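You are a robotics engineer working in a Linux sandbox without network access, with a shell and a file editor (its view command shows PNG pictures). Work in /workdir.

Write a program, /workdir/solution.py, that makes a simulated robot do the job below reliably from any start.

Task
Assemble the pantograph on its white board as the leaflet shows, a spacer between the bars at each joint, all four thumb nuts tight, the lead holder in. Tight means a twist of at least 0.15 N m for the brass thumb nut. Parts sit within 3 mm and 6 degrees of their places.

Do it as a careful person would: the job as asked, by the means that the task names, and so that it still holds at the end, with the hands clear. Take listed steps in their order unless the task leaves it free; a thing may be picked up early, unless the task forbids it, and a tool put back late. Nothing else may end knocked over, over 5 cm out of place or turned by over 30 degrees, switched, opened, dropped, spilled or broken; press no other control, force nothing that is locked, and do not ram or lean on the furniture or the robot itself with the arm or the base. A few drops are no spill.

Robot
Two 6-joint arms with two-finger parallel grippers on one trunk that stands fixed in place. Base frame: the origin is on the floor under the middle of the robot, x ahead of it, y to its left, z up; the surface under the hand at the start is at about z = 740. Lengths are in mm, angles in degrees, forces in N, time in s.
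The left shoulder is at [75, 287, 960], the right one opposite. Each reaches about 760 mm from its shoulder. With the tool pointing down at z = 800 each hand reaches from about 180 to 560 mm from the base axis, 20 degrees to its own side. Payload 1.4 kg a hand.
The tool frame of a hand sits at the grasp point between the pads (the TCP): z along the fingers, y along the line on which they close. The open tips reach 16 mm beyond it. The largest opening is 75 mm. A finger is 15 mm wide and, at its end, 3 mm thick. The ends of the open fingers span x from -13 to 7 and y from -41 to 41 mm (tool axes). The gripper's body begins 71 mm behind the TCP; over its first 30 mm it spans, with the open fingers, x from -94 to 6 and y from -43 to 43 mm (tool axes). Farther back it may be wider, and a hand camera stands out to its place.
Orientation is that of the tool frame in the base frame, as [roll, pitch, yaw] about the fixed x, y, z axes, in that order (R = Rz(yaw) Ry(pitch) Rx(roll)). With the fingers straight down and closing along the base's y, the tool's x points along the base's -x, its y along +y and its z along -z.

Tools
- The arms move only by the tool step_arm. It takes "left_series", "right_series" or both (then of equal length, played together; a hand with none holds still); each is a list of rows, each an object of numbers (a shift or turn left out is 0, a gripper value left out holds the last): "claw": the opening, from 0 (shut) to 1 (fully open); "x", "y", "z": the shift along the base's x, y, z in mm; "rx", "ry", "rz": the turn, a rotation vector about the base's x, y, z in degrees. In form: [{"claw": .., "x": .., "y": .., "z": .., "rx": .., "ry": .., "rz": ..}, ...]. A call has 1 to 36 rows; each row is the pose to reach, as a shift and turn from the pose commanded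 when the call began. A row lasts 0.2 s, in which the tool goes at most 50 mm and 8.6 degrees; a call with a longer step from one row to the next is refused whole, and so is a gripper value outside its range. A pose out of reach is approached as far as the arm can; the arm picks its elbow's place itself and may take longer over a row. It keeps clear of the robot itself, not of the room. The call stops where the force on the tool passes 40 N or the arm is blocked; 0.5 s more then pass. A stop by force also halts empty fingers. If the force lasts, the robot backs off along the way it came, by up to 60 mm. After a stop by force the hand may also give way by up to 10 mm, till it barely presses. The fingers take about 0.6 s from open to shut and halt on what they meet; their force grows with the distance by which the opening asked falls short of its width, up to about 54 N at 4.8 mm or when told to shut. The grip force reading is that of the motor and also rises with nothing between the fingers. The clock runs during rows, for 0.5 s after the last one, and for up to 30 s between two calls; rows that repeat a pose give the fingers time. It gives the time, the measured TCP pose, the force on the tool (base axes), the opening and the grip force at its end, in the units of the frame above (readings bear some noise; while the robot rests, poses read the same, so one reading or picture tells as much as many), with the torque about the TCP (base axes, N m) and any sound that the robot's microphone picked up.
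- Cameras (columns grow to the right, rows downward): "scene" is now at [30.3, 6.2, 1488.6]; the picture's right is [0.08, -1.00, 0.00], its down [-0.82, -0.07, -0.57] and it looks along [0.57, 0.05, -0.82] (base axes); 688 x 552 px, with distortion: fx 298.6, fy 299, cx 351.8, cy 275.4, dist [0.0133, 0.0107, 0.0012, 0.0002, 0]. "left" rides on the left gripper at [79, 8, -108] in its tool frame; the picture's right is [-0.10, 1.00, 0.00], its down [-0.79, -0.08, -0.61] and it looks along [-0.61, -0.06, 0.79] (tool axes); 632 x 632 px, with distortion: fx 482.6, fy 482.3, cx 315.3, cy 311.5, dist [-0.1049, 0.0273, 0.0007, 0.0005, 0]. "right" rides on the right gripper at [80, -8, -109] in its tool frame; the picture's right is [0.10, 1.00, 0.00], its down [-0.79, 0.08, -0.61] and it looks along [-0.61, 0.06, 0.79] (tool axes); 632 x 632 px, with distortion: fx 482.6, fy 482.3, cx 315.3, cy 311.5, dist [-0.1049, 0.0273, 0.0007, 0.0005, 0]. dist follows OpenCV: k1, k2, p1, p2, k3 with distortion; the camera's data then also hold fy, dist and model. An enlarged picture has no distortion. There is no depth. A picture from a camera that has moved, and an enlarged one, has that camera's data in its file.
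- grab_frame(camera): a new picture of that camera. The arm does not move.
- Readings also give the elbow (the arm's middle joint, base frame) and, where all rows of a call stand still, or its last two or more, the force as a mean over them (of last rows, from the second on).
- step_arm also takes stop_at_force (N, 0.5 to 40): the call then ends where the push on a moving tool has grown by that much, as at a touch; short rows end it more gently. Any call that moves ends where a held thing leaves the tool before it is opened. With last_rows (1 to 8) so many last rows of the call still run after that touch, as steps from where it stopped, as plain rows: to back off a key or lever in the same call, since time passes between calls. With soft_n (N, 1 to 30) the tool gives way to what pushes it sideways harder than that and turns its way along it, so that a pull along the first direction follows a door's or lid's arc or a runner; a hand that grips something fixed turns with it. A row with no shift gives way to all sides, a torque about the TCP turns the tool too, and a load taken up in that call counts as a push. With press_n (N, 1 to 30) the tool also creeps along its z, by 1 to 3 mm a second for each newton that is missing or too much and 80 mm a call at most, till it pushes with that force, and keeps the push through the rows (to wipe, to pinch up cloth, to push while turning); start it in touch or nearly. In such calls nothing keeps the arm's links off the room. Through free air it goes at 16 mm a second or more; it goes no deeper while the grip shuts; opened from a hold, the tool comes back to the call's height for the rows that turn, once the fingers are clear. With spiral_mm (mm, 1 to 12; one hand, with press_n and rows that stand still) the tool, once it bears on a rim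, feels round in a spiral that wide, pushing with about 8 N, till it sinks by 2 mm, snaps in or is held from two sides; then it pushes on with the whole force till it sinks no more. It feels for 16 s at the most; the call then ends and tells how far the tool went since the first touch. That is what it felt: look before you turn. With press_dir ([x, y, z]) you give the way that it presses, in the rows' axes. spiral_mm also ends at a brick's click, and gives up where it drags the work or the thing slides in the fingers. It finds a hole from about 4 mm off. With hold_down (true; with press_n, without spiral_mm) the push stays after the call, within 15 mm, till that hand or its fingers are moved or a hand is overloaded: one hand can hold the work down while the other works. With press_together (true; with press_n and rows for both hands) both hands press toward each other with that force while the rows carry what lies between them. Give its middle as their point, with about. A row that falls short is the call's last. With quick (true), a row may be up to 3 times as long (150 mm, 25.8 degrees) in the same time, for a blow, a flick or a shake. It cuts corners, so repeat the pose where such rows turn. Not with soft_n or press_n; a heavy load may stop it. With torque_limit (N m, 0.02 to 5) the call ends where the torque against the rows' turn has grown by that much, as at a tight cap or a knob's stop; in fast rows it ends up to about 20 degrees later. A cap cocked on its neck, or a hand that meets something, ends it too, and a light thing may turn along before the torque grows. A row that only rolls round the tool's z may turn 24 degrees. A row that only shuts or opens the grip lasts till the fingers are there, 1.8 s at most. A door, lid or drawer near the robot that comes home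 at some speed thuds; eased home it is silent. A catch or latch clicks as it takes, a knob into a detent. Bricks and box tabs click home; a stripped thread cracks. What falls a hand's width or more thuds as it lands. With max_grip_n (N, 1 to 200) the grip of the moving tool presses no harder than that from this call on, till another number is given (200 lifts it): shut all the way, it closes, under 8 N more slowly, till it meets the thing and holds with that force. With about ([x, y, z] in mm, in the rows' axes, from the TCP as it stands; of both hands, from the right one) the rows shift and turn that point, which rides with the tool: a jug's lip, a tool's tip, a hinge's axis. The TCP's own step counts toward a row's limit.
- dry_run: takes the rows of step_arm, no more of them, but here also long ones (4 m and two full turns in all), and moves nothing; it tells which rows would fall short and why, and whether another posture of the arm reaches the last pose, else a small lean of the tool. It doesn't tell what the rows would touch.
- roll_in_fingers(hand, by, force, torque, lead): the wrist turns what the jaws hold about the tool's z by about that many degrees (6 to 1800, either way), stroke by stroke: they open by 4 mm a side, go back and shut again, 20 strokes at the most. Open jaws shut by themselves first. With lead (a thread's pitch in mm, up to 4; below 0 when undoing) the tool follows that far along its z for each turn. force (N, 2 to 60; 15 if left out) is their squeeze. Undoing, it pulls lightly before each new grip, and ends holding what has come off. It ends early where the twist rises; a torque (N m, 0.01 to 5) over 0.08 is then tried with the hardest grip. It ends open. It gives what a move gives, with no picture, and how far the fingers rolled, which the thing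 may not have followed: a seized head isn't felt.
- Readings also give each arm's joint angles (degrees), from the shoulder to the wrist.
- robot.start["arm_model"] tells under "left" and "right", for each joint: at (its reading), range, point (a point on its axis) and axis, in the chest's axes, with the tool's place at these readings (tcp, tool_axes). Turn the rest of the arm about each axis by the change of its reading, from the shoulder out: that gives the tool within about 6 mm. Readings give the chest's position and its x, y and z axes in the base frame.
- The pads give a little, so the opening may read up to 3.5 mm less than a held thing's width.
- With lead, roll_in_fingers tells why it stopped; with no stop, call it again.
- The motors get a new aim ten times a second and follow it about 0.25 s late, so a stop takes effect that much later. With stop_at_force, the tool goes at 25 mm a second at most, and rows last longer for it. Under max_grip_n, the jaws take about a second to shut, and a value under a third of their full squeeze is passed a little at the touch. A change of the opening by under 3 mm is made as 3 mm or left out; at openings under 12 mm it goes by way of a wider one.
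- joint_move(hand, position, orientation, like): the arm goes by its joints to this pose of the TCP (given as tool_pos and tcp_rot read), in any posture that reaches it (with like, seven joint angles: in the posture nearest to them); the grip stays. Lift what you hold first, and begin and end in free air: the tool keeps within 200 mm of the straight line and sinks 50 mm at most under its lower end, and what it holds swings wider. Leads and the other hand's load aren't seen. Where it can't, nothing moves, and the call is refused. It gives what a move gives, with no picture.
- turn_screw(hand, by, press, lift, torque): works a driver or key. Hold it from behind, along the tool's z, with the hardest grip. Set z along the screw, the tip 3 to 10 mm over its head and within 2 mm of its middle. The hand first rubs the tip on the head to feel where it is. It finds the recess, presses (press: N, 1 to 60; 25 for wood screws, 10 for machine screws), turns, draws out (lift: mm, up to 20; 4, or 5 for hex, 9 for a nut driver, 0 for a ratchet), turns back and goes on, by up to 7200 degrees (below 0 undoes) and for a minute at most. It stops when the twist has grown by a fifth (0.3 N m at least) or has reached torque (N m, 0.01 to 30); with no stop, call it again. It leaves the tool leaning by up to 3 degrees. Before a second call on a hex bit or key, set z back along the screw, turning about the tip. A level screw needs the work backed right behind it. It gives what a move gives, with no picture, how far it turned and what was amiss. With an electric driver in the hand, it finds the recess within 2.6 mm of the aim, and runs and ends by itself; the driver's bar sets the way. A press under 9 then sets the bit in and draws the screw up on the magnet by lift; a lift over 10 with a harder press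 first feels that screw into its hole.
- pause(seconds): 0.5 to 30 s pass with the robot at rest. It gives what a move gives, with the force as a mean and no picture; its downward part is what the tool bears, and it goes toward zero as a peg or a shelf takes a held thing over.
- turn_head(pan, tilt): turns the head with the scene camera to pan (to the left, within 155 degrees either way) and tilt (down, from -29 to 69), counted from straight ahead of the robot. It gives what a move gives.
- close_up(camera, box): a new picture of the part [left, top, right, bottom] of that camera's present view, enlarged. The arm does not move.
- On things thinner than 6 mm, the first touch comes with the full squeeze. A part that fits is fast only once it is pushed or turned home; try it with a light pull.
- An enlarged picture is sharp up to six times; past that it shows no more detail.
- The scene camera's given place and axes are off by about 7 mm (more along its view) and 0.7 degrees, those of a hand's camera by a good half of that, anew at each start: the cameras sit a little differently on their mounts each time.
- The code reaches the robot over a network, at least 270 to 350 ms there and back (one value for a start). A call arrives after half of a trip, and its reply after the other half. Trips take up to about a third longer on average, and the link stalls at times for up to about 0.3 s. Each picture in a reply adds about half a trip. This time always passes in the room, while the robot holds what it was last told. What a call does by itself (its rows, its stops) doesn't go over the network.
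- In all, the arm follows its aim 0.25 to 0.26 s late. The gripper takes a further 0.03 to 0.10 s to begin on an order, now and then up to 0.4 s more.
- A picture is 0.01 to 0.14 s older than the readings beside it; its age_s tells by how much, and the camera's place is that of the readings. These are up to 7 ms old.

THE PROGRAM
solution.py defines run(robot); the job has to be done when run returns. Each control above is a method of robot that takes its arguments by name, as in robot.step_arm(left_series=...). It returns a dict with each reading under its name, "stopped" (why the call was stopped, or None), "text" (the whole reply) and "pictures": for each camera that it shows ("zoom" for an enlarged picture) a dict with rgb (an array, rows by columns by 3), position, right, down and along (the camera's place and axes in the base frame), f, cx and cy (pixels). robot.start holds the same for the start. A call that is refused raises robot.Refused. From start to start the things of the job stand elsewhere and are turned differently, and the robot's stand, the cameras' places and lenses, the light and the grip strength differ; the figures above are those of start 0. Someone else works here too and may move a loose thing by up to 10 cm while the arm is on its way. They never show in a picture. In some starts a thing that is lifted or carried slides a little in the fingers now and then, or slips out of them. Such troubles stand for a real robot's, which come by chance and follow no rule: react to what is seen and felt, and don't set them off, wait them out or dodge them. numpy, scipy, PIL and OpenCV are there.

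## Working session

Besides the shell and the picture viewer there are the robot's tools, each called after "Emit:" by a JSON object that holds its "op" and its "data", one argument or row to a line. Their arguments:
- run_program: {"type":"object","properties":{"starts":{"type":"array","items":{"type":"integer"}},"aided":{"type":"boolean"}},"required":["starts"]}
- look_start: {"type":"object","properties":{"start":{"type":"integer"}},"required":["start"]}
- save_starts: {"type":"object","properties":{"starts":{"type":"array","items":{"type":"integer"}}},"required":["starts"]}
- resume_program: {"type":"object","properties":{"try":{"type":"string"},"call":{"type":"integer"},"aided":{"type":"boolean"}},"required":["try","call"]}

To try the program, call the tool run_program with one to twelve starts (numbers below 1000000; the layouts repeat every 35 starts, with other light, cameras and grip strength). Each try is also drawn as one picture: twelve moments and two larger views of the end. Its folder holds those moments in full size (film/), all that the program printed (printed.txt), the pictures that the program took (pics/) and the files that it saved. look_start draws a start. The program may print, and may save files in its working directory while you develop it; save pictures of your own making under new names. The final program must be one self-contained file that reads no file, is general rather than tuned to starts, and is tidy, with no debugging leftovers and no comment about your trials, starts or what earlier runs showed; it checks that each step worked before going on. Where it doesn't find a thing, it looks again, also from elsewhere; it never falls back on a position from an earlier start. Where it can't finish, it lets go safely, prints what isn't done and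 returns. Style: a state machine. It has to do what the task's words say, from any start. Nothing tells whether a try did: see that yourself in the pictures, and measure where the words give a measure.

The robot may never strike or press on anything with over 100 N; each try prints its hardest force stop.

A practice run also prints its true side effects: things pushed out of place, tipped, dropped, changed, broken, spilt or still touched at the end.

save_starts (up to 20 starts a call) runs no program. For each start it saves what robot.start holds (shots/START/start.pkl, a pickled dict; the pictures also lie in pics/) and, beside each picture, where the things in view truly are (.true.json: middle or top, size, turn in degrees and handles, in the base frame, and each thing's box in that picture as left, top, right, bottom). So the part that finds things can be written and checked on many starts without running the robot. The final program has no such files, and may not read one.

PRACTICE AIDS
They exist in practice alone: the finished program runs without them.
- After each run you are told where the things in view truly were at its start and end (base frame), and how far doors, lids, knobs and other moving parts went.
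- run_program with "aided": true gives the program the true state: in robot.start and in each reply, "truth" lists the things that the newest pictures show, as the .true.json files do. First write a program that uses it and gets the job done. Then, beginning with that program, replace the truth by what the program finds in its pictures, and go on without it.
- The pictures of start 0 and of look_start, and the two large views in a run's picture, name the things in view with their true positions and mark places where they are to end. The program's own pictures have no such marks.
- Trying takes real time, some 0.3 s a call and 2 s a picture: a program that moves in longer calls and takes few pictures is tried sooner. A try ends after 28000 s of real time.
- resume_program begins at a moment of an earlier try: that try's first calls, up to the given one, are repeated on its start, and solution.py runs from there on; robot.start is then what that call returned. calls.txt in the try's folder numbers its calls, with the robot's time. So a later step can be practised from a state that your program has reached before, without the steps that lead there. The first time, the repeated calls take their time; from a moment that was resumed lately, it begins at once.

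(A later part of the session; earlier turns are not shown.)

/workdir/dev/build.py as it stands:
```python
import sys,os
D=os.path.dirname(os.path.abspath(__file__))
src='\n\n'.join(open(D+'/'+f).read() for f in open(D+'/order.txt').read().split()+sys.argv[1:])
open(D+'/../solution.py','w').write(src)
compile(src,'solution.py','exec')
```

```bash
cd /workdir; cat src/parts.py src/kinds.py
```

```text
# ---------------------------------------------------------------- the kit

TABLE, MAT_TOP, BOARD_TOP = 740.0, 749.0, 756.0
SPOTS = {"anchor": (-83, 122), "tracer": (-83, 0), "pencil": (-83, -122), "left": (7, 61), "right": (7, -61), "top": (97, 0)}
POCKETS = ("tracer", "pencil", "left", "right", "top")
LINK = math.dist(SPOTS["left"], SPOTS["top"])
POCKET_DEPTH, STUD_TIP, SLEEVE_TIP = 6.0, 41.0, 35.0


def board_shape():
    """The board's edges, its pockets and its anchor pin; the origin is in the middle of its top."""
    shape = Shape().box([-125, -148, -16], [125, 148, 0], foot=False)
    shape.solids = []
    for spot, out in itertools.product(POCKETS, (EX, EY, -EX, -EY)):
        centre, along = stack(*SPOTS[spot], 0), np.cross(EZ, out)
        shape.line(centre + out * 11.4 - along * 10, centre + out * 11.4 + along * 10)
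        for depth, half in ((1.0, 8.0), (POCKET_DEPTH, 5.5)):
            middle = centre + out * 10.4 - EZ * depth
            shape.line(middle - along * half, middle + along * half, EZ, -out, mode=CONCAVE)
    at = SPOTS["anchor"]
    shape.ring(14, 2, at=at).ring(9, 12, at=at).rod(9, 5, 12, at).rod(3, 14, 28, at).ring(2, 30, at=at)
    return shape.drum(14, 0, 2, at).drum(9, 2, 12, at).drum(3, 12, 30, at)


def slab_shape():
    """The bulk of the board, with a slight rise on each pocket so that nothing is laid there."""
    shape = Shape().block([-125, -148, -16], [125, 148, 0])
    for x, y in map(SPOTS.get, POCKETS):
        shape.block([x - 12, y - 12, -1], [x + 12, y + 12, 0.3])
    return shape


def mat_shape():
    return Shape().box([-150, -130, -9], [150, 130, 0], foot=False)


def rack_shape():
    return Shape().box([-44, -116, 0], [-36, 116, 12], foot=False).box([36, -116, 0], [44, 116, 12], foot=False)


def stands_shape():
    """The holder's stand and the spacers' pedestals on the mat of small parts."""
    shape = Shape().box([102.5, -35, 0], [132.5, -5, 41], foot=False)
    for y in (90, 35, -20, -75):
        shape.drum(6.5, 0, 8, (-25, y))
    return shape


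def leaflet_shape():
    """The leaflet, leaning back from its lower edge at the origin."""
    corners = np.array([[0, -210, 8], [0, 210, 8], [150, 210, 268], [150, -210, 268]])
    shape = Shape().hull(np.r_[corners, corners * [1, 1, 0]])
    for a, b in zip(corners, np.roll(corners, 1, 0)):
        shape.line(a, b, -EX)
    return shape


def pivot_shape():
    shape = Shape().box([-10, -10, 0], [10, 10, 18], 0.9).ring(3, 18, mode=CONCAVE)
    return shape.rod(3, 19, 45.5).ring(2, 47).drum(3, 18, 47)


def socket_shape():
    shape = Shape().box([-10, -10, 0], [10, 10, 28], 0.3).ring(7, 28, mode=CONCAVE)
    return shape.rod(7, 28.5, 39).ring(6, 41).drum(7, 28, 41)


def spacer_shape():
    shape = Shape().ring(10, 4).ring(10, 0, up=-1).ring(3.3, 4, out=0).ring(3.3, 0, up=-1, out=0)
    return shape.rod(10, 0.5, 3.5).drum(10, 0, 4)


def nut_shape():
    shape = Shape().ring(12.3, 13).ring(12.3, 4, up=-1).ring(3.3, 13, out=0).ring(3.3, 0, up=-1, out=0)
    return shape.ring(7, 0, up=-1, out=0).rod(12.3, 4.5, 12.5).drum(12.3, 4, 13).drum(7, 0, 4)


def bar_shape(half, eyelets):
    """A bar along x; an eyelet is its place and its inner and outer radius."""
    shape = Shape().box([-half, -11, 0], [half, 11, 6], 0.3)
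    for x, inner, outer in eyelets:
        shape.ring(inner, 6, out=0, at=(x, 0)).ring(outer, 6, out=0, at=(x, 0))
    return shape


def holder_shape():
    shape = Shape().rod(4, 8, 37).rod(6, 39, 97).ring(6, 38, up=-1).ring(6, 62, up=0).ring(4.2, 100)
    return shape.drum(1, 0, 6).drum(4, 6, 38).drum(6, 38, 100)


BOARD, SLAB, MAT, RACK, STANDS, LEAFLET = (
    board_shape(), slab_shape(), mat_shape(), rack_shape(), stands_shape(), leaflet_shape())
PLATFORM = Body(Shape().block([-100, -425, TABLE], [172, 425, 900]), pose())
HOLDER_IN_STAND = flat(117.5, -20, 4)
# ---------------------------------------------------------------- the gripper and the kinds of parts

FINGER_NEAR, FINGER_FAR, FINGER_TIP, FULL_OPENING = 5.5, -4.5, 16.0, 75.0
FINGER_SLICES = ((FINGER_TIP, FINGER_FAR, 2.6), (-10.3, -27.0, 7.3), (-35.0, -52.0, 16.5), (-54.0, -96.0, 26.0))
PITCHES = (-32, -24, -12, 0, 10, 20, 28, 35, 40, 44, 48)
ROUND, SQUARE, ANY_LEAN = range(0, 360, 20), range(0, 360, 90), (0, -90, 90)
PLAY, NUT_WIDTH, PADS = 12.0, 25.0, 11 * EZ


@functools.lru_cache
def finger_solids(gap):
    """Both fingers, slice by slice from their tips, and the body that they ride on."""
    shape = Shape()
    for slices, side in itertools.product(zip(FINGER_SLICES, FINGER_SLICES[1:]), (1, -1)):
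        shape.hull([[x, side * (gap / 2 + y), z] for z, far, thick in slices for x in (FINGER_NEAR, far) for y in (0, thick)])
    half = max(gap / 2 + 27, 46)
    return shape.block([-97, -half, -92], [7, half, -54])


@functools.lru_cache
def gripper_points(gap):
    """Points on the wrist, on the body with the camera, and on the fingertips, each with the reach it stands for."""
    solids = finger_solids(gap).solids
    wrist = Shape().block([-96, -30, -150], [-14, 30, -92]).block([-125, -50, -275], [0, 50, -145])
    camera = Shape().block([0, -14, -127], [80, 14, -111])
    camera.hull([[x, y, z] for x, z in ((70, -115), (88, -101), (102, -119), (84, -133)) for y in (-21, 21)])
    groups = (wrist.solids, 22.0, 15), (solids[2:] + camera.solids, 8.0, 5), (solids[:2], 3.0, 1)
    return [(np.concatenate([solid.skin(spacing) for solid in group]), reach) for group, spacing, reach in groups]


def finger_outline(gap):
    """The edges of the fingertips as the hand's own camera sees them."""
    shape = Shape()
    for side in (1, -1):
        points = [[FINGER_NEAR, side * (gap / 2 + y), z] for z, y in ((13.7, 3.0), (-10.3, 7.3), (-19.3, 10.7))]
        tip = [[FINGER_NEAR, side * (gap / 2 + y), 15.95] for y in (1.55, 2.05)]
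        for a, b in [*zip(points, points[1:]), *[tip] * 8]:
            shape.line(a, b, EX)
    return shape


@dataclass(eq=False)
class Grasp:
    """A way to hold a part: the tool's pose in its frame, and its width between the fingers.

    The fingers may come askew by an angle about the vertical; the part then turns as they shut.
    """
    tool: np.ndarray
    width: float
    cost: float
    skew: float = 0.0

    def at(self, T):
        """The tool's pose to take a part that lies at a pose."""
        return skewed(T @ self.tool, self.skew)


def skewed(tools, angle):
    return twist(pose(p=apply(tools, PADS)), stack(0, 0, 0, 0, 0, angle)) @ tools


def grasps(width, anchor, rolls, leans=(0,), depth=5.0, floor=-np.inf, cost=0.0):
    """Grasps with an anchor point a depth up between the fingertips; from above, these stay over a floor."""
    found = []
    for roll, lean, pitch in itertools.product(rolls, leans, PITCHES):
        R = tool_rot(roll, lean + pitch)
        T = pose(R, anchor - R @ [0.5, 0, FINGER_TIP - depth])
        lowest = apply(T, stack([FINGER_NEAR, FINGER_FAR], 0, FINGER_TIP))[:, 2].min()
        found.append(Grasp(raised(T, 0.0 if lean else max(0.0, floor - lowest)), width, cost))
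    return found


def end_grasps(length, cost):
    """Grasps of a lying block by its foot and its tip."""
    middle, holds = stack(0, 0, length / 2), grasps(length, np.zeros(3), (0, 180), cost=cost)
    return [replace(hold, tool=pose(turn(2, roll) @ turn(0, 90), middle) @ hold.tool) for roll in SQUARE for hold in holds]


def attitudes(yaws, tilts, rolls=(0,)):
    yaw, lean, roll = combinations(yaws, tilts, rolls).T
    return turn(2, yaw) @ turn(1, lean) @ turn(2, roll)


@dataclass(eq=False)
class Kind:
    """A kind of part.

    Its colour is the least and greatest brightness and the redness and blueness, as logarithms against
    the mats' grey, of the block between the two corners. It rests level or leans in the given attitudes,
    and looks the same after each of so many turns about its z.
    """
    name: str
    shape: Shape
    colour: tuple
    corners: tuple
    turns: int
    level: np.ndarray
    leaning: np.ndarray
    candidates: list = field(repr=False)

    def __post_init__(self):
        self.centre, self.size = np.mean(self.corners, 0), np.ptp(self.corners, axis=0)
        self.core = self.centre + self.size * grid((0.3, 0.1), (0.3, 0.3), (0.3, 0.3))
        self.reach = np.abs(self.shape.skin - self.centre).max(0)
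        self.span = 2 * norm(self.shape.skin - self.centre).max()
        self.long = self.size[0] > 100
        self.ends = stack([-1, 1], 0, 0) * max(self.reach[0] - 12, 0)
        leans = np.unique(np.round(tilt(self.level)))
        self.rests = attitudes([0], leans, range(0, 360, 90 if self.turns > 2 else 360))

    def grasps(self):
        """Those candidates in which the gripper touches the part only with its pads."""
        def clear(grasp):
            points = np.concatenate([points for points, _ in gripper_points(grasp.width + 2)[1:]])
            return all(solid.depth(apply(grasp.tool, points)).min() > 0.5 for solid in self.shape.solids)
        return list(filter(clear, self.candidates))

    def likeness(self, rgb, grey):
        """Between 0 and 1: how well each pixel fits its colour."""
        darkest, brightest, red, blue = self.colour
        level = np.log((rgb + 8.0) / (grey + 8.0))
        tint = np.hypot(level[..., 0] - level[..., 1] - red, level[..., 2] - level[..., 1] - blue)
        shade = level.max(-1) - np.clip(level.max(-1), darkest, brightest)
        return np.exp(-0.5 * (tint / (0.09 + 0.22 * math.hypot(red, blue))) ** 2 - 0.5 * (shade / 0.12) ** 2).astype(np.float32)


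def block_kind(name, shape, colour, height, neck):
    level = np.r_[attitudes(range(0, 90, 10), [0]), attitudes(range(0, 360, 10), [90])]
    leaning = attitudes(range(0, 360, 15), (26, 42, 58, 72), (0, 22, 45, 68))
    by_block = grasps(20, stack(0, 0, height - 6), SQUARE, ANY_LEAN, floor=9.0, cost=0.1)
    by_ends = end_grasps(shape.skin[:, 2].max(), cost=1.5)
    return Kind(name, shape, colour, ([-10, -10, 0], [10, 10, height]), 4, level, leaning, by_block + neck + by_ends)


def pivot_kind(name, colour):
    by_stud = grasps(6, stack(0, 0, 31), ROUND, depth=8.0) + grasps(6, stack(0, 0, 40), ROUND, (-90, 90), cost=0.5)
    return block_kind(name, pivot_shape(), colour, 18, by_stud)


def bar_kind(name, colour, half, turns, eyelets):
    places = np.arange(-4, 5) * (half - 22) / 4
    holds = [grasps(22, stack(x, 0, 3), (0, 180), floor=floor, cost=cost + (x / 110) ** 2)
             for x in places for floor, cost in ((-3.0, 0.0), (0.6, 0.3))]
    level = attitudes(np.arange(0, 360 / turns, 2.5), [0])
    return Kind(name, bar_shape(half, eyelets), colour, ([-half, -11, 4], [half, 11, 6]), turns, level, level[:0], sum(holds, []))


def eyelets(*places):
    return [(x * LINK, 3.3, 5.5) for x in places]


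BLACK = pivot_kind("black pivot", (-3.0, -0.7, 0.0, 0.02))
RED = pivot_kind("red tracer pivot", (-1.3, 0.4, 0.95, -0.06))
GREEN = block_kind("green pencil socket", socket_shape(), (-1.5, -0.2, -0.5, -0.35), 28,
                   grasps(14, stack(0, 0, 35), ROUND, floor=29.5, cost=0.1))
BROWN = bar_kind("long brown bar", (-1.4, -0.35, 0.29, -0.2), 121.7, 2, eyelets(-1, -1 / 3, 0, 1 / 3, 1))
BLUE = bar_kind("long blue bar", (-1.0, 0.3, -0.4, 0.45), 121.7, 1, eyelets(-1, -1 / 3, 0, 1 / 3) + [(LINK, 7.3, 9.5)])
PALE = bar_kind("short pale bar", (-0.5, 0.5, 0.2, -0.35), 67.4, 2, eyelets(-0.5, 0.5))
SPACER = Kind("spacer", spacer_shape(), (0.1, 1.0, 0.0, -0.02), ([-10, -10, 2], [10, 10, 4]), 18,
              attitudes([0], [0]), attitudes(range(0, 360, 30), (15, 32, 50, 70)),
              grasps(20, stack(0, 0, 2), ROUND, floor=-4.0) + grasps(20, stack(0, 0, 2), ROUND, floor=0.4, cost=0.4))
NUT = Kind("thumb nut", nut_shape(), (-0.8, 0.6, 0.2, -0.74), ([-12, -12, 4], [12, 12, 13]), 18,
           np.r_[attitudes([0], (0, 180)), attitudes(range(0, 360, 15), [90])], attitudes(range(0, 360, 30), (22, 45, 135, 158)),
           grasps(NUT_WIDTH, stack(0, 0, 8.5), ROUND, (0, -90, 90, 180), floor=3.0))
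HOLDER = Kind("lead holder", holder_shape(), (-0.9, 0.4, 0.67, -0.6), ([-6, -6, 62], [6, 6, 100]), 18,
              attitudes(range(0, 360, 5), [90]), attitudes(range(0, 360, 6), (72, 82, 98, 108)),
              grasps(12, stack(0, 0, 72), ROUND, ANY_LEAN, cost=0.2) + grasps(12, stack(0, 0, 72), ROUND, depth=9.0))


@dataclass(eq=False)
class Goal:
    """A place on the board. A part engages a depth above its seat and is let go a drop above it, after a press that deep."""
    kind: Kind
    name: str
    seat: np.ndarray
    depth: float
    drop: float = 0.0
    press: float = 2.0


def in_pocket(kind, spot):
    return Goal(kind, f"{kind.name} in the {spot} pocket", flat(*SPOTS[spot], -POCKET_DEPTH), POCKET_DEPTH)


def between(kind, a, b, height):
    ends = np.array([SPOTS[a], SPOTS[b]])
    seat = flat(*ends.mean(0), height, heading(ends[1] - ends[0]))
    return Goal(kind, f"{kind.name} from {a} to {b}", seat, STUD_TIP - height)


def on_stud(kind, spot, height, drop):
    return Goal(kind, f"{kind.name} on the {spot} joint", flat(*SPOTS[spot], height), STUD_TIP - height, drop)


JOINTS = ("top", "left", "right", "tracer")
STEPS = (
    [in_pocket(GREEN, "pencil"), in_pocket(RED, "tracer"), *(in_pocket(BLACK, spot) for spot in JOINTS[:3])],
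    [between(BROWN, "anchor", "top", 12.0), between(PALE, "tracer", "right", 12.0)],
    [on_stud(SPACER, spot, 18.0, 7.0) for spot in JOINTS],
    [between(PALE, "left", "tracer", 22.0), between(BLUE, "top", "pencil", 22.0)],
    [on_stud(NUT, spot, 28.0, 6.0) for spot in JOINTS],
    [Goal(HOLDER, "lead holder in the socket", flat(*SPOTS["pencil"], SLEEVE_TIP - 38), 38.0, press=8.0)])
GOALS = sum(STEPS, [])
KINDS = (BLUE, BROWN, PALE, HOLDER, GREEN, RED, NUT, BLACK, SPACER)
```

```bash
cd /workdir; cat src/scene.py
```

```text
# ---------------------------------------------------------------- the scene

class Trouble(Exception):
    """A step did not work out; the program looks at the scene anew."""


@dataclass(eq=False)
class Part:
    """A part at its last known pose (None if that is unknown); once mounted at a goal, it rides with the board."""
    kind: Kind
    pose: np.ndarray = None
    goal: Goal = None
    failures: int = 0
    turned: float = 0.0
    tight: bool = False

    @property
    def body(self):
        return Body(self.kind.shape, self.pose, floor=BOARD_TOP if self.goal else -np.inf)

    @property
    def centre(self):
        return apply(self.pose, self.kind.centre)

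    def fits(self, seen):
        """Whether a pose in which it is seen is as good as its own."""
        miss = apply(seen, self.kind.ends) - apply(self.pose, self.kind.ends)
        return norm(miss[:, :2]).max() < 3.5 and np.abs(miss[:, 2]).max() < 3.0 and tilt(seen) < 6


class Scene:
    """What is known of the things on the table."""

    FOUND = 0.55

    def __init__(self, robot):
        self.robot, self.parts = robot, [Part(goal.kind) for goal in GOALS]
        self.board, self.mats, self.leaflet, self.front = None, {}, None, 0.0
        self.correction, self.greys, self.doubted = pose(), {}, []

    def fixtures(self):
        if self.board is None:
            return []
        return [Body(BOARD, self.board), Body(LEAFLET, self.leaflet), *(Body(shape, T) for shape, T in self.mats.items())]

    def known(self, without=None):
        return [part for part in self.parts if part.pose is not None and part is not without]

    def bodies(self, without=None):
        """All that is known and may hide something."""
        return self.fixtures() + [part.body for part in self.known(without)]

    def assembly(self):
        return [Body(BOARD, self.board)] + [part.body for part in self.parts if part.goal]

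    def ground(self, things=(), level=TABLE):
        plates = [Body(SLAB, self.board), *(Body(MAT, T) for T in self.mats.values())] if self.mats else []
        return Relief([PLATFORM, *plates, *self.fixtures(), *things], level)

    def relief(self, without=None):
        return self.ground([part.body for part in self.known(without)])

    def skyline(self):
        """The relief to travel over: nowhere lower than a part that may stand there unknown."""
        return self.ground([part.body for part in self.known()], MAT_TOP + 42 if self.mats else 900.0)

    def loose(self, kind):
        return [part for part in self.parts if part.kind is kind and not part.goal]

    def missing(self):
        return [part for part in self.parts if part.pose is None]

    def move_board(self, seen):
        for part in self.parts:
            if part.goal:
                part.pose = levelled(seen) @ inv(self.board) @ part.pose
        self.board = levelled(seen)

    # Looking from the head.

    def overview(self, lens=None, point=None, span=None):
        view = take_picture(self.robot, "scene", lens, point, span)
        view.camera = self.correction @ view.camera
        return view

    def find_board(self, wide):
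        """Finds the board. At first its known height and level also correct the pose of the head's camera."""
        first = self.board is None
        guess, reach = (flat(500, 90, BOARD_TOP), 234) if first else (self.board, 120)
        fit = align([(wide, [Body(BOARD, guess)])], guess, [300, 300, 10 if first else 0.1, 0.01, 0.01, 30],
                    grid((reach, 6), (reach, 6), 0, 0, 0, (21, 3)), 1.5, 6, reaches=(4, 3, 2, 2))
        guess = fit.motion @ guess
        close = self.overview(wide, guess[:3, 3], 400)
        mounted = [] if first else moved(self.assembly()[1:], guess @ inv(self.board))
        fit = align([(close, [Body(BOARD, guess), *mounted])], guess, [9, 9, 9, 1, 1, 2] if first else [9, 9, 0.1, 0.01, 0.01, 2],
                    grid((6, 2), (6, 2), 0, 0, 0, (2, 1)))
        log("board", fit.support, fit.count, fit.vector)  # DEV
        if fit.support < 0.4:
            raise Trouble("the board is not to be seen")
        seen = fit.motion @ guess
        if first:
            self.correction = levelled(seen) @ inv(seen)
            wide.camera = self.correction @ wide.camera
        return levelled(seen)

    def find_mat(self, wide, board, fittings, side):
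        """The pose of the mat on one side of the board, and an enlarged view of that side."""
        guess = flat(board[0, 3], board[1, 3] + 305 * side, MAT_TOP)
        bodies = [Body(MAT, guess), Body(fittings, guess)]
        rough = align([(wide, bodies)], guess, [300, 300, 0.1, 0.01, 0.01, 20],
                      grid((160, 5), (150, 5), 0, 0, 0, (6, 3)), 1.2, 4, reaches=(4, 3, 2, 2)).motion
        close = self.overview(wide, (rough @ guess)[:3, 3], 560)
        fit = align([(close, moved(bodies, rough))], rough @ guess, [5, 5, 0.1, 0.01, 0.01, 2], grid((6, 2), (6, 2), 0, 0, 0, (2, 1)))
        if fit.support < 0.4:
            raise Trouble("a mat is not to be seen")
        return fit.motion @ rough @ guess, close

    def find_leaflet(self, wide, mats):
        x, y, _ = np.mean([T[:3, 3] for T in mats.values()], 0)
        guess = flat(x + 185, y, TABLE)
        fit = align([(wide, [Body(LEAFLET, guess)])], guess, [50, 90, 1, 0.01, 1, 3],
                    grid((60, 4), (140, 4), 0, 0, 0, 0), 1.2, 3, reaches=(4, 3, 2, 2))
        return fit.motion @ guess if fit.support > 0.6 else guess

    def find_front(self, wide, mats):
        """Where the table begins: the nearest line before the mats that still has the colour beside them."""
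        xs = min(T[0, 3] for T in mats.values()) - 168 - np.arange(0, 150, 2.0)
        ys = np.linspace(*(T[1, 3] for T in mats.values()), 40)
        level = np.log(sample(wide.rgb, wide.project(stack(xs[:, None], ys, TABLE))) + 8.0)
        tint = np.median(level - level.mean(-1, keepdims=True), 1)
        return xs[np.argmax(np.append(norm(tint - tint[0])[1:], 1.0) > 0.06)]

    def survey(self):
        """Finds the fixtures and all loose parts that the head's camera shows."""
        wide = self.overview()
        board = self.find_board(wide)
        (rack, left), (stands, right) = self.find_mat(wide, board, RACK, 1), self.find_mat(wide, board, STANDS, -1)
        mats = {RACK: rack, STANDS: stands}
        self.move_board(board)
        self.mats, self.leaflet, self.front = mats, self.find_leaflet(wide, mats), self.find_front(wide, mats)
        views = [left, self.overview(wide, stack((rack[0, 3] + stands[0, 3]) / 2, board[1, 3], MAT_TOP), 560), right]
        self.note_grey("scene", right)
        for kind in KINDS:
            parts = [part for part in self.loose(kind) if part.pose is None or not self.confirms(views, part)]
            earlier = [part.pose for part in parts if part.pose is not None]
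            for part in parts:
                part.pose = None
            self.discover(views, "scene", kind)
            for T in earlier:
                free = [part for part in parts if part.pose is None]
                if free and not self.overlaps(kind, T):
                    free[0].pose = T
        for view in [wide] + views:  # DEV
            overlay(view, self.bodies(), name=f"s{id(view) % 97}")  # DEV

    def note_grey(self, camera, view):
        """Learns the mats' grey in a camera from a view that shows enough of them."""
        points = np.concatenate([apply(T, grid((140, 10), (120, 10), 0)) for T in self.mats.values()])
        points = points[view.shows(points)]
        points = points[~hidden(points, view.eye, [*self.bodies(), *view.covers])]
        if len(points) > 100:
            self.greys[camera] = np.percentile(sample(view.rgb, view.project(points)), 65, axis=0)

    # Finding parts.

    def confirms(self, views, part):
        """Whether the head's views show a part where it is thought to be."""
        matchers = (Matcher(view, self.greys["scene"], part.kind, part.centre, 1.8, self.bodies(part)) for view in views)
        return any(matcher.best(part.pose, grid((4, 1), (4, 1)))[0] > self.FOUND + 0.1 for matcher in matchers)

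    def discover(self, views, camera, kind):
        """Looks for the parts of a kind whose place is unknown."""
        wanted = [part for part in self.loose(kind) if part.pose is None]
        if not wanted or camera not in self.greys:
            return
        grey, relief, found = self.greys[camera], self.relief(), []
        if kind is HOLDER:
            home = self.mats[STANDS] @ HOLDER_IN_STAND
            found = [Matcher(view, grey, kind, apply(home, kind.centre), 1.8, self.bodies()).best(home, grid((4, 1), (4, 1)))
                     for view in views]
        proposals = sorted((p for view in views for p in self.proposals(view, grey, kind)), key=lambda p: -p[0])
        tried = []
        for _, view, point in proposals:
            enough = sum(merit > self.FOUND + 0.1 for merit, _ in found) >= len(wanted)
            if enough or len(tried) > len(wanted) + 5:
                break
            if all(norm(point - other) > 14 for other in tried):
                tried.append(point)
                found.append(self.recognise(view, grey, kind, point, relief))
        for merit, T in sorted(found, key=lambda f: -f[0]):
            if T is not None:  # DEV
                log("  seen", kind.name, merit, apply(T, kind.centre), tilt(T), heading(T[:3, 2 if tilt(T) > 10 else 0]), self.overlaps(kind, T))  # DEV
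            if wanted and merit > self.FOUND and not self.overlaps(kind, T) and not (camera == "scene" and self.doubts(kind, T)):
                wanted.pop().pose = T

    def doubts(self, kind, T):
        """Whether a hand has looked in vain for such a part in that pose."""
        return any(body.shape is kind.shape and norm((body.pose - T)[:3, 3]) < 6 and abs(tilt(body.pose) - tilt(T)) < 12
                   for body in self.doubted)

    def overlaps(self, kind, T):
        """Whether a part at that pose would lie within something that is known."""
        points = apply(T, kind.centre + 0.8 * (kind.core - kind.centre))
        inside = [solid.depth(apply(inv(body.pose), points)) < 1.0 for body in self.bodies() for solid in body.shape.solids]
        twins = [part for part in self.parts if part.kind is kind and part.pose is not None]
        return np.any(inside, 0).mean() > 0.5 or any(norm(part.centre - apply(T, kind.centre)) < 14 for part in twins)

    def proposals(self, view, grey, kind):
        """Points where a patch of the kind's colour and size, or a round rim of its size, stands out."""
        ys = [T[1, 3] for T in self.mats.values()]
        plane = stack(np.arange(self.front - 10, self.leaflet[0, 3] + 90, 2.0)[:, None],
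                      np.arange(min(ys) - 260, max(ys) + 230, 2.0), 752.0)
        alike = [part.body for part in self.parts if part.kind is kind and part.pose is not None]
        alike += self.fixtures() if kind is BLACK else [Body(LEAFLET, self.leaflet)]
        shown = view.shows(plane, 12)
        shown[shown] = ~hidden(plane[shown], view.eye, [Body(b.shape, b.pose, 1.5) for b in [*alike, *view.covers]])
        rgb = sample(cv2.GaussianBlur(view.rgb, (0, 0), 0.7), view.project(plane))
        likeness, (length, width) = kind.likeness(rgb, grey) * shown, kind.size[:2]
        offsets = stack(*np.ogrid[-length / 2 - 14:length / 2 + 15:2, -length / 2 - 14:length / 2 + 15:2])
        response = np.zeros(shown.shape, np.float32)
        for yaw in range(0, 180, 4 if length > width else 180):
            outside = (np.abs(offsets @ turn(2, yaw)[:2, :2]) - [length / 2, width / 2]).max(-1)
            inner, outer = outside < 0, (outside > 5) & (outside < 12)
            response = np.maximum(response, cv2.filter2D(likeness, -1, inner / inner.sum() - outer / outer.sum()))
        if kind is SPACER:
            products, rim = gradient_products(np.log(rgb.astype(np.float32) + 40), 0.6), turn(2, np.arange(0, 360, 15))[:, :2, 0]
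            rims = [np.roll(edge_strength(products, way[::-1]), np.round(-5 * way).astype(int), (0, 1)) for way in rim]
            response = np.maximum(response, 1.5 * np.mean(rims, 0) * shown)
        peaks = (response == cv2.dilate(response, np.ones((9, 9)))) & (response > 0.15)
        return [(value, view, point) for value, point in zip(response[peaks], plane[peaks])]

    def recognise(self, view, grey, kind, point, relief):
        """The merit and the pose of the best match near a point, in any attitude in which the kind may rest."""
        covers, results = self.bodies(), []
        middle = apply(settled(kind, pose(kind.level[:1], point - kind.level[0] @ kind.centre), view.eye, relief, 3.0)[0], kind.centre)
        rough, exact = (Matcher(view, grey, kind, middle, scale, covers) for scale in (1.3, np.clip(view.scale(point), 1.8, 3.5)))
        for R, sigma, doubt in ((kind.level, [6, 6, 0.5, 0.5, 0.5, 8], 0.0), (kind.leaning, [6, 6, 1, 8, 8, 8], 0.025)):
            if len(R) == 0 or any(merit > 0.82 for merit, _ in results):
                break
            poses = settled(kind, pose(R, point - R @ kind.centre), view.eye, relief, 3.0)
            for _, T in sorted((rough.best(T, grid((12, 1.5), (12, 1.5))) for T in poses), key=lambda trial: -trial[0])[:4]:
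                for reaches in ((5, 4, 3), (3, 2, 2)):
                    T = settled(kind, T[None], view.eye, relief, 0.5)[0]
                    T = fit_edges([(exact.view, [Body(kind.shape, T)])], pose(p=apply(T, kind.centre)), sigma,
                                  reaches=reaches, covers=covers).motion @ T
                results.append((exact.best(T)[0] - doubt, T))
        return max(results, key=lambda result: result[0] - 0.075 * (tilt(result[1]) > 10))


def levelled(board):
    return flat(*board[:2, 3], BOARD_TOP, heading(board[:3, 0]))


def settled(kind, poses, eye, relief, step):
    """Slides each pose along its line of sight to the lowest place at which the part is clear of the relief."""
    rays = apply(poses, kind.centre) - eye
    lifts = TABLE - apply(poses, kind.shape.skin)[..., 2].min(1) + np.arange(0, 60, step)[:, None]
    trials = shifted(poses, lifts[..., None] * rays / rays[:, 2:])
    free = relief.clearance(trials, kind.shape.skin[::math.ceil(step)]) > -0.4
    return trials[free.argmax(0), np.arange(len(poses))]


class Matcher:
    """Rates poses of a part in a cropped view: edges where it has them, its colour within and not around."""

    def __init__(self, whole, grey, kind, point, scale, covers):
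        self.view = view = whole.crop(point, kind.span + 30, scale)
        self.kind = kind
        steps = (np.arange(view.size[0]) - view.centre[0]) / view.focal[0]
        rays = apply(pose(view.camera[:3, :3]), stack(steps[None], steps[:, None], 1.0).reshape(-1, 3))
        points = view.eye + rays * (norm(point - view.eye) - kind.size[1] / 2)
        clear = (view.shows(points, 0) & ~hidden(points, view.eye, [*covers, *view.covers])).reshape(view.size)
        self.layers = np.dstack([gradient_products(view.tone, 1.1), clear]).astype(np.float32)
        self.likeness = np.where(clear, kind.likeness(view.rgb, grey), 0.4).astype(np.float32)

    def best(self, T, offsets=np.zeros((1, 2))):
        """The best merit under shifts by some pixels, and the pose so shifted."""
        view, offsets = self.view, offsets[:, None]
        points, tangents, outward = visible_edges(view, [Body(self.kind.shape, T)], spacing=max(3.5, self.kind.span / 25))
        if len(points) < 10:
            return 0.0, T
        pixels, normals = edge_normals(view, points, tangents)
        layers = sample(self.layers, pixels + offsets)
        edges = (edge_strength(layers[..., :3], normals) * layers[..., 3]).sum(1) / (layers[..., 3].sum(1) + 12)
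        rim = (points + 2.5 * outward)[norm(outward) > 0.5]
        within, around = (sample(self.likeness, view.project(p) + offsets).sum(1) / max(len(p), 1)
                          for p in (apply(T, self.kind.core), rim))
        merits = edges + 0.35 * (within - around)
        centre = apply(T, self.kind.centre)
        ray = view.camera[:3, :3] @ stack(*(view.project(centre) + offsets[merits.argmax(), 0] - view.centre) / view.focal, 1.0)
        return merits.max(), shifted(T, view.eye + ray * (centre - view.eye)[2] / ray[2] - centre)
```

```bash
cd /workdir; cat src/arm.py src/planner.py
```

```text
# ---------------------------------------------------------------- the arms

# How an arm differs from its readings: its base's pose, its joints' zeros, their sag under load, its tool's pose.
ERROR_MEAN = np.r_[0, 0, 0, 0, -1.4, 0, np.zeros(6), 0, 0.04, 0.1, 0.2, 0.2, 0, np.zeros(6)]
ERROR_SIGMA = np.r_[9, 9, 5, 0.7, 0.7, 1, 1, 1.5, 1.5, 3, 3, 4, 1e-3, 0.04, 0.1, 0.3, 0.4, 1e-3, 1, 1, 1, 0.4, 0.4, 0.4]
ROW_TIME, MOST_ROWS, JOINT_SPEEDS = 0.2, 36, np.array([20.0, 14.0, 20.0, 20.0, 40.0, 40.0])


def eased(path, durations):
    """Rows along a path whose steps take at least those numbers of rows, easing in and out."""
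    steps, marks = difference(path[1:], path[:-1]), np.r_[0, np.cumsum(durations + 1e-6)]
    count = math.ceil(marks[-1]) + (2 if marks[-1] > 2 else 0)
    pace = np.minimum(np.minimum(np.arange(1, count + 1), np.arange(count, 0, -1)), 3)
    places = np.interp(marks[-1] * np.cumsum(pace) / pace.sum(), marks, np.arange(len(marks)))
    index = np.minimum(places.astype(int), len(steps) - 1)
    return displaced(path[index], steps[index] * (places - index)[:, None])


class Dropped(Trouble):
    """The part is no longer between the fingers."""


class Arm:
    """One arm. All poses given to it and by it are true ones; it learns how they differ from its readings."""

    def __init__(self, robot, hand):
        self.robot, self.hand, self.side = robot, hand, SIDE[hand]
        self.note(robot.start)
        self.aim, self.lens = self.read, View.of(robot.start["pictures"][hand])
        self.told_mount = self.mount = inv(self.read) @ self.lens.camera
        self.error, self.samples, self.parked = ERROR_MEAN, [], False
        self.load = None

    # Its model.

    def ends(self, error):
        return twist(pose(p=ARM_BASE[self.hand]), error[:6]), twist(pose(), error[18:])

    def actual(self, q, error):
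        base, tool = self.ends(error)
        return base @ forward(self.hand, q + error[6:12] + error[12:18] * gravity_loads(self.hand, q)) @ tool

    def joints(self, T):
        base, tool = self.ends(self.error)
        q = bent = inverse(self.hand, inv(base) @ T @ inv(tool)) - self.error[6:12]
        for _ in range(2):
            q = bent - self.error[12:18] * gravity_loads(self.hand, q)
        return q

    def margin(self, T):
        """How many degrees its joints have to spare at a pose; below 0 it is out of reach."""
        q = self.joints(T)
        return np.minimum(q - JOINT_LOW, JOINT_HIGH - q).min(-1)

    def bearing(self, point):
        return heading(point - ARM_BASE[self.hand])

    @property
    def pose(self):
        return self.actual(inverse(self.hand, self.read), self.error)

    @property
    def target(self):
        return self.actual(inverse(self.hand, self.aim), self.error)

    @property
    def carried(self):
        return Body(self.load.shape, self.pose @ self.load.pose)

    def learn(self, measured, spread):
        """Adds a measurement of its present pose to the calibration and solves that anew."""
        self.samples.append((inverse(self.hand, self.read), measured, 1 / np.hypot([0.8, 0.8, 0.45, 0.14, 0.14, 0.14], spread)))
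        q, true, weight = map(np.array, zip(*self.samples))
        prior = np.diag(ERROR_SIGMA ** -2.0)
        for _ in range(3):
            here = self.actual(q, self.error)
            miss = difference(true, here)
            trust = weight / np.sqrt(1 + norm(miss * weight)[:, None] ** 2 / 30) if len(q) > 4 else weight
            J = np.column_stack([(difference(self.actual(q, self.error + nudge), here) * trust).ravel() / 0.01
                                 for nudge in 0.01 * np.eye(len(prior))])
            self.error = self.error + np.linalg.solve(J.T @ J + prior, J.T @ (miss * trust).ravel() - prior @ (self.error - ERROR_MEAN))

    # Its motions.

    def note(self, reply):
        roll, pitch, yaw = reply[self.hand + "_tcp_rot"]
        self.read = pose(turn(2, yaw) @ turn(1, pitch) @ turn(0, roll), reply[self.hand + "_tool_pos"])
        self.gap = reply[self.hand + "_finger_gap"]

    def play(self, poses, gap=None, **options):
        """Runs poses as rows, with one opening or one for each. Returns whether a torque limit ended them."""
        reads = forward(self.hand, np.clip(self.joints(np.array(poses)), JOINT_LOW, JOINT_HIGH))
        claws = [{} if g is None else {"claw": min(g / FULL_OPENING, 1.0)} for g in np.broadcast_to(gap, len(reads))]
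        pending, longest = list(zip(reads, claws)), np.array([45.0, 8.3]) * (3 if options.get("quick") else 1)
        self.parked = False
        while pending:
            rows, last = [], self.aim
            while pending and len(rows) < MOST_ROWS:
                change, claw = difference(pending[0][0], last), pending[0][1]
                count = math.ceil(max(norm(change.reshape(2, 3)) / longest))
                last = displaced(last, change / count) if count > 1 else pending.pop(0)[0]
                rows.append(dict(zip(("x", "y", "z", "rx", "ry", "rz"), difference(last, self.aim).tolist()), **claw))
            reply = self.robot.step_arm(**{self.hand + "_series": rows}, **options)
            self.note(reply)
            stopped = reply["stopped"]
            self.aim = self.read if stopped or "out of reach" in reply["text"] else last
            if stopped and "torque" in stopped:
                return True
            if stopped and "left the tool" in stopped:
                self.load = None
                raise Dropped("the part slipped out of the fingers")
            if stopped:
                raise Trouble(f"the {self.hand} arm was stopped: {stopped}")
        return False

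    def follow(self, path, speed, gap=None):
        """Goes along a path at up to that many millimetres a second."""
        steps = difference(path[1:], path[:-1])
        self.play([*eased(path, np.maximum(norm(steps[:, :3]) / (ROW_TIME * speed), norm(steps[:, 3:]) / 7.0)), path[-1]], gap)

    def paces(self, path):
        """How many rows each step of a path takes if no joint is to turn faster than it can follow closely."""
        by_joints = (np.abs(np.diff(self.joints(path), axis=0)) / (ROW_TIME * JOINT_SPEEDS)).max(1)
        return np.maximum(by_joints, norm(difference(path[1:], path[:-1])[:, 3:]) / 8.0)

    def move(self, T, speed=70.0, gap=None):
        self.follow(np.array([self.target, T]), speed, gap)

    def lift(self, height, speed=70.0):
        self.move(raised(self.target, height), speed)

    def grip(self, gap):
        self.play([self.target], gap)

    def relax(self):
        """Takes back a downward push, so that the hand does not drop when it lets go."""
        self.lift(max(self.pose[2, 3] - self.target[2, 3], 0.0))

    def settle(self, T, tolerance):
        """Goes to a pose and corrects its aim till it is within a tolerance of it."""
        self.move(T)
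        for _ in range(3):
            miss = difference(self.pose, T)
            if norm(miss[:2]) < tolerance and abs(miss[2]) < 1.5:
                break
            log("   settle", miss)  # DEV
            self.play([displaced(self.target, -0.7 * np.clip(miss, -3, 3))] * 2)

    def approach(self, T):
        """Comes to a pose from above and from its left, so that friction and backlash always act alike."""
        above = raised(T, max(self.target[2, 3] - T[2, 3], 3.5))
        beside = shifted(above, turn(2, self.bearing(T[:3, 3])) @ EY * 4.0)
        descent = np.array([above, T])
        self.play([beside, beside, above, *eased(descent, (above - T)[2:3, 3] / 12.0), T])

    def travel(self, T, relief, gap=None, margin=14.0):
        """Goes by its joints to a pose, or so far above it that the gripper and its load clear the relief."""
        start, end = self.joints(self.target), np.clip(self.joints(T), JOINT_LOW, JOINT_HIGH)
        path = self.actual(np.linspace(start, end, 50), self.error)
        points = [points for points, _ in gripper_points(round(max(self.gap, gap or 0)))]
        points += [apply(self.load.pose, self.load.shape.skin)] if self.load else []
        heights = path[:, 2, 3] + margin - relief.clearance(path, np.concatenate(points), 20)
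        heights = np.maximum(heights, np.linspace(path[0, 2, 3], path[-1, 2, 3], 50))
        path[:, 2, 3] = np.minimum(np.maximum.accumulate(heights), np.maximum.accumulate(heights[::-1])[::-1])
        self.follow(np.r_[self.target[None], path], 150.0, gap)

    def park(self, relief):
        """Goes out to its own side, clear of the other arm and of the head's view."""
        if not self.parked:
            self.travel(pose(tool_rot(62 * self.side, 10), [180, 525 * self.side, 975]), relief)
            self.parked = True

    # Its camera.

    def look(self, point=None, span=None):
        """A picture from the hand's camera, enlarged to a span round a point if one is given."""
        self.lens.camera = self.pose @ self.mount
        view = take_picture(self.robot, self.hand, self.lens, point, span)
        self.read = view.camera @ inv(self.told_mount)
        view.camera, view.covers = self.pose @ self.mount, [Body(finger_solids(round(self.gap)), self.pose, 1.0)]
        return view

    def find_mount(self):
        """Measures where the camera sits from its view of the fingertips at two openings."""
        shots = []
        for gap in (FULL_OPENING, 20.0):
            self.play([self.target] * 4, gap)
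            view = self.look(apply(self.pose, [5, 0, 3]), gap + 50)
            view.camera, view.covers = self.told_mount, ()
            shots.append((view, [Body(finger_outline(self.gap), pose())]))
        fit = align(shots, pose(self.told_mount[:3, :3], [FINGER_NEAR, 0, 10]), [5, 5, 5, 0.4, 0.4, 0.4],
                    grid((9, 0.5), (9, 0.5), (9, 2.25), 0, 0, 0), 2.5)
        log(self.hand, "mount", fit.vector, fit.support, fit.count)  # DEV
        for k, (view, bodies) in enumerate(shots):  # DEV
            overlay(view, moved(bodies, fit.motion), name=f"mount{k}")  # DEV
        if fit.support < 0.5:
            raise Trouble(f"the {self.hand} fingertips are not to be seen")
        self.mount = inv(fit.motion) @ self.told_mount
# ---------------------------------------------------------------- planning

STROKE_STEP = 4.0


def effort(arm, tools, widths, relief, lift=40.0, slack=0.0):
    """How awkward each tool pose is for an arm that opens and shuts on a width there; infinite where it can't.

    The arm has to reach the pose and a lift above it. The fingertips may lie a slack too deep,
    and the other margins shrink with it.
    """
    lean, roll = 180 - tilt(tools), np.abs(tools[..., 2, 1])
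    cost, widths = 0.7 * (lean / 45) ** 2 + (roll / 0.3) ** 2, np.broadcast_to(widths, lean.shape)
    able = (lean < 58) & (roll < 0.62 + 0.06 * slack) & (norm(tools[..., :3, 3] - ARM_BASE[arm.hand]) < 750)
    for height in (0.0, lift):
        margin = arm.margin(raised(tools[able], height))
        cost[able] += (0.5 if height else 3.0) * np.exp(-margin.clip(0) / 7)
        able[able] = margin > (0 if height else 3) - slack / 2
    for width in np.unique(widths[able]):
        wrist, body, tips = gripper_points(width + PLAY)
        both = np.r_[tips[0], gripper_points(width)[2][0]]
        for (points, reach), least, give in (((both, 1), 0.0, slack), (body, 2.5, slack / 3), (wrist, 5.0, slack / 3)):
            chosen = able & (widths == width)
            room = relief.clearance(tools[chosen], points, reach) - least
            cost[chosen] += 1.5 * np.exp(-room.clip(-1) / 3) if least else -0.8 * room.clip(-slack, 0)
            able[chosen] = room > -give
        chosen = able & (widths == width)
        cost[chosen] += 1.5 * (relief.clearance(tools[chosen], both, 4) < -slack)
    return np.where(able, cost, np.inf)


def resting_places(scene, part, count):
    """Up to that many poses in which a part lies level and safe, spread evenly over the free surfaces."""
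    kind, mats = part.kind, np.array([T[:2, 3] for T in scene.mats.values()])
    low = np.array([scene.front + 25, mats[:, 1].min() - 120, 0, 0])
    high = np.array([scene.leaflet[0, 3] - 30, mats[:, 1].max() + 120, 360, len(kind.rests)])
    x, y, yaw, rest = (low + (high - low) * Halton(4, scramble=False).random(12 * count)).T
    R = turn(2, yaw) @ kind.rests[rest.astype(int)]
    poses, skin = pose(R, stack(x, y, 0) - R @ kind.centre), kind.shape.skin[::3]
    ground, others = scene.ground(), Relief([other.body for other in scene.known(part)], 0.0)
    poses = raised(poses, -ground.clearance(poses, skin, 5))
    points, base = apply(poses, skin), apply(poses, kind.centre + grid(*((half, half / 3) for half in np.minimum(kind.reach, 30) + 4)))
    level = points[..., 2].min(1)
    safe = (ground.height(base).min(1) > level - 0.2) & (level < BOARD_TOP + 0.1) & (points[..., 0].min(1) > scene.front + 12)
    return poses[safe & (others.clearance(poses, skin, 10) > 0)][:count]


class Route:
    """The cheapest way to take a part to its goal, if need be by laying it down to change the grasp or the arm.

    A daring route may begin with the fingers askew or against what the part lies on. Each failure
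    with the part shuffles the costs of its grasps a little more, so that other ones get tried.
    """

    RELAY, GOOD = 4.0, 10.0

    def __init__(self, scene, arms, part, goal, daring):
        self.scene, self.arms, self.part, self.goal = scene, arms, part, goal
        self.skews, self.slack = ((0, 8, -8, 16, -16, 24, -24), 3.0) if daring else ((0,), 0.0)
        self.relief, self.grasps = scene.relief(part), part.kind.grasps
        self.places, self.onward, self.searches = np.zeros((0, 4, 4)), np.zeros(0), [250, 1000, 3000]
        whims = np.random.default_rng(part.failures).uniform(0, 0.4 * min(part.failures, 4), (len(arms), len(self.grasps)))
        self.extra = whims + [grasp.cost / 2 for grasp in self.grasps]
        self.holding = 1.5 * self.efforts(self.seats()).min(0)

    def seats(self):
        """The poses in which the part may be let go at its goal."""
        turns = self.part.kind.turns
        return self.scene.board @ self.goal.seat @ flat(0, 0, self.goal.drop, np.arange(turns) * 360 / turns)

    def efforts(self, poses, skew=0.0, slack=0.0):
        """The effort by pose of the part, arm and grasp."""
        tools, widths = np.array([grasp.tool for grasp in self.grasps]), [grasp.width for grasp in self.grasps]
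        table = []
        for chunk in np.array_split(poses, len(poses) // 40 + 1):
            placed = skewed(chunk[:, None] @ tools, skew) if skew else chunk[:, None] @ tools
            table.append(np.stack([effort(arm, placed, widths, self.relief, slack=slack) for arm in self.arms], 1))
        return np.concatenate(table) + self.extra + (skew / 16) ** 2

    def widen(self):
        """Takes more resting places into account."""
        self.places = resting_places(self.scene, self.part, self.searches.pop(0))
        table = self.efforts(self.places, slack=self.slack)
        for _ in range(3):
            self.onward = self.RELAY + (table + self.holding).min((1, 2))
            self.holding = np.minimum(self.holding, (table + self.onward[:, None, None]).min(0, initial=np.inf))

    def pick(self, search=True):
        """The cost of the way from where the part lies, and the arm and the grasp to begin it with."""
        here = np.concatenate([self.efforts(self.part.pose[None], skew, self.slack) for skew in self.skews])
        while search and self.searches and np.isfinite(here).any():
            if (here + self.holding).min() < here.min() + self.GOOD * (4 - len(self.searches)):
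                break
            self.widen()
        k, a, g = np.unravel_index((here + self.holding).argmin(), here.shape)
        return here[k, a, g] + self.holding[a, g], self.arms[a], replace(self.grasps[g], skew=self.skews[k])

    def allows(self, arm, tool, width):
        """Whether a grasp is still fair once the part's pose is known better."""
        return np.isfinite(effort(arm, tool[None], width, self.relief, slack=self.slack + 2.0)[0])

    def place(self, arm, width):
        """The pose to take the part to as the arm holds it, and whether that is its goal."""
        while True:
            seats, tool = self.seats(), inv(arm.load.pose)
            costs = np.r_[1.5 * effort(arm, seats @ tool, width, self.relief, slack=1.5),
                          effort(arm, self.places @ tool, width, self.relief, slack=3.0) + self.onward]
            if np.isfinite(costs).any():
                return np.r_[seats, self.places][costs.argmin()], costs.argmin() < len(seats)
            if not self.searches:
                raise Trouble("there is no place for the part as it is held")
            self.widen()


def plan_strokes(scene, arms, nut, busy):
    """The arm and the tool poses, clockwise round a nut at steps of STROKE_STEP, that turn it soonest and most easily."""
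    seated, relief, best = scene.board @ nut.goal.seat, scene.relief(nut), (0, None, None)
    for arm, grasp in itertools.product(arms, grasps(NUT_WIDTH, NUT.centre, [0], floor=3.0)):
        tools = flat(*seated[:3, 3], arm.bearing(seated[:3, 3]) + np.arange(120, -121, -STROKE_STEP)) @ grasp.tool
        costs, paces = effort(arm, tools, grasp.width, relief, lift=8.0), arm.paces(tools)
        for first, last in itertools.combinations(np.flatnonzero(np.isfinite(costs)), 2):
            rows = paces[first:last].sum()
            merit = (last - first) / (1.3 * rows + 22) * (1.2 if arm is busy else 1.0) / (3 + costs[first:last + 1].mean())
            if merit > best[0] and last - first > 5 and rows < MOST_ROWS - 5:
                best = merit, arm, inv(seated) @ tools[first:last + 1]
    if best[1] is None:
        raise Trouble("neither arm can turn the nut")
    return best[1:]
```

```bash
cd /workdir; cat src/sight.py; cat src/build.py
```

```text
# ---------------------------------------------------------------- close looks from a hand

def refit(view, bodies, frame, sigma, vectors, covers=()):
    """Aligns bodies from trial motions that lie about a millimetre apart, whatever the view's enlargement."""
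    scale = view.scale(frame[:3, 3])
    reaches = np.round(np.geomspace(max(1.3 * scale, 6), 2, 7)).astype(int)
    return align([(view, bodies)], frame, sigma, vectors, max(1.5, 0.5 * scale), 3, covers, reaches=reaches)


def likelier(expected, other):
    """The fit near the expected pose, unless the other one is clearly better."""
    return other if other.support > expected.support + 0.2 else expected


def calibrate(scene, arm):
    """Learns an arm's errors from views of the board in various postures."""
    postures = ((0, 20, 110, 0, 5), (-50, -60, 60, 35, 15), (-50, -30, 60, -40, -10), (-10, 0, 55, 0, 35),
                (40, 40, 60, -30, 20), (40, 0, 70, 30, 25), (20, 60, 70, 70, 0), (20, 60, 70, -70, 0))
    arm.samples, steps = [], np.arange(25)
    for x, y, z, yaw, pitch in postures:
        point, rough = apply(scene.board, [x, y * arm.side, z]), len(arm.samples) < 2
        inward = turn(2, arm.bearing(point)) @ -EX
        trials = pose(tool_rot(arm.bearing(point) + yaw, np.minimum(pitch + 2.5 * steps, 44)), point + 8 * steps[:, None] * inward)
        arm.travel(trials[(arm.margin(trials) > 10).argmax()], scene.skyline(), margin=40.0 if rough else 16.0)
        if arm.mount is arm.told_mount:
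            arm.find_mount()
            arm.grip(FULL_OPENING)
        view = arm.look()
        vectors = grid((22, 2), (22, 2), (8, 8), 0, 0, (6, 2)) if rough else grid((10, 1), (10, 1), 0, 0, 0, (2, 1))
        fit = align([(view, scene.assembly())], pose(view.camera[:3, :3], arm.pose[:3, 3]), [9, 9, 9, 5, 5, 5], vectors,
                    3.0 if rough else 2.0, 4, scene.bodies(), reaches=(14, 10, 8, 6, 4, 3, 2, 2))
        log(arm.hand, "sight", difference(inv(fit.motion) @ arm.pose, arm.pose), fit.spread, fit.support, fit.count)  # DEV
        overlay(view, moved(scene.assembly(), fit.motion))  # DEV
        if fit.support > 0.5:
            arm.learn(inv(fit.motion) @ arm.pose, fit.spread)
            view.camera = inv(fit.motion) @ view.camera
            scene.note_grey(arm.hand, view)
    log(arm.hand, "error", arm.error, scene.greys)  # DEV
    if len(arm.samples) < 5:
        arm.samples = []
        raise Trouble(f"the {arm.hand} camera did not find the board often enough")


def sight_loose(scene, arm, part):
    """The pose in which the hand sees a loose part near its known place, or None."""
    kind, lean = part.kind, tilt(part.pose)
    view, step = arm.look(part.centre, kind.span + 30), min(6.0, 120 / kind.span)
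    rocks = 8.0 if np.abs(lean - tilt(kind.level)).min() > 5 else 0.3
    is_round = kind.turns > 4 and abs(lean - 90) > 85
    fit = refit(view, [part.body], pose(p=part.centre), [6, 6, 1.5, rocks, rocks, 0.1 if is_round else 8],
                grid((10, 1), (10, 1), 0, 0, 0, 0 if is_round else (3 * step, step)), scene.bodies(part))
    log("loose", kind.name, fit.vector, fit.support, fit.count, versus(fit.motion @ part.pose, kind))  # DEV
    overlay(view, moved([part.body], fit.motion), scene.bodies(part))  # DEV
    return fit.motion @ part.pose if fit.support > 0.55 else None


def sight_load(arm, kind):
    """Measures how the part lies between the fingers: much as before, unless it has clearly slid. Tells whether it has."""
    view, step = arm.look(apply(arm.carried.pose, kind.centre), kind.span + 20), min(4.0, 240 / kind.span)
    pads = arm.pose @ pose(p=PADS)
    fit = likelier(refit(view, [arm.carried], pads, [1.2, 0.5, 1.2, 0.4, 0.5, 0.4], grid((2, 1), 0, (2, 1), 0, 0, 0)),
                   refit(view, [arm.carried], pads, [4, 1, 4, 3, 10, 3], grid((9, 1), 0, (9, 1), 0, (5 * step, step), 0)))
    log("load", kind.name, fit.vector, fit.support, fit.count, versus(fit.motion @ arm.carried.pose, kind))  # DEV
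    overlay(view, moved([arm.carried], fit.motion))  # DEV
    if fit.support < 0.4:
        raise Trouble(f"the {kind.name} is not to be seen between the fingers")
    arm.load.pose = inv(arm.pose) @ fit.motion @ arm.carried.pose
    return norm(fit.vector) > 2.5


def sight_board(scene, arm):
    """The pose in which the hand sees the board. The scene follows if the board has shifted."""
    view, covers = arm.look(), scene.bodies() + ([arm.carried] if arm.load else [])
    fit = refit(view, scene.assembly(), pose(p=stack(*arm.pose[:2, 3], BOARD_TOP)), [4, 4, 0.8, 0.15, 0.15, 1.5],
                grid((8, 1), (8, 1), 0, 0, 0, (2, 0.5)), covers)
    log("board", fit.vector, fit.support, fit.count)  # DEV
    overlay(view, moved(scene.assembly(), fit.motion), covers)  # DEV
    if fit.support < 0.45:
        raise Trouble("the board is not where it was")
    seen = fit.motion @ scene.board
    scene.move_board(seen)
    return seen


def sight_mounted(scene, arm, part):
    """The pose in which the hand sees a part at or above its seat, or None."""
    view, covers = arm.look(part.centre + 4 * EZ, part.kind.span + 30), scene.bodies(part)
    above = grid((1, 1), (1, 1), (9, 1), 0, (6, 1) if part.kind.long else 0, 0) + [0, 0, 7, 0, 0, 0]
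    fit = likelier(refit(view, [part.body], part.pose, [1.2, 1.2, 0.7, 0.7, 0.7, 1], grid((2, 1), (2, 1), 0, 0, 0, 0), covers),
                   refit(view, [part.body], part.pose, [1, 1, 8, 3, 4, 2], above, covers))
    log("mounted", part.kind.name, fit.vector, fit.support, fit.count, versus(fit.motion @ part.pose, part.kind))  # DEV
    overlay(view, moved([part.body], fit.motion), covers)  # DEV
    return fit.motion @ part.pose if fit.support > 0.45 else None
"""build.py final | dev [TRY CALL STATE [code]]"""
import os, sys
D = '/workdir/src/'
text = "\n\n\n".join(open(D + f).read().strip("\n") for f in open(D + 'order.txt').read().split()) + "\n"
if sys.argv[1] == 'final':
    text = "".join(l for l in text.splitlines(True) if not l.rstrip().endswith("# DEV"))
else:
    a = sys.argv[2:]
    text += "\n\nRESUME = " + repr((a[0], int(a[1]), *a[2:]) if a else None) + f"\nSTOP = {os.environ.get('STOP')!r}\n" + open(D + 'harness.py').read()
compile(text, 'solution.py', 'exec')
open('/workdir/solution.py', 'w').write(text)
print(len(text.splitlines()), 'lines')
```

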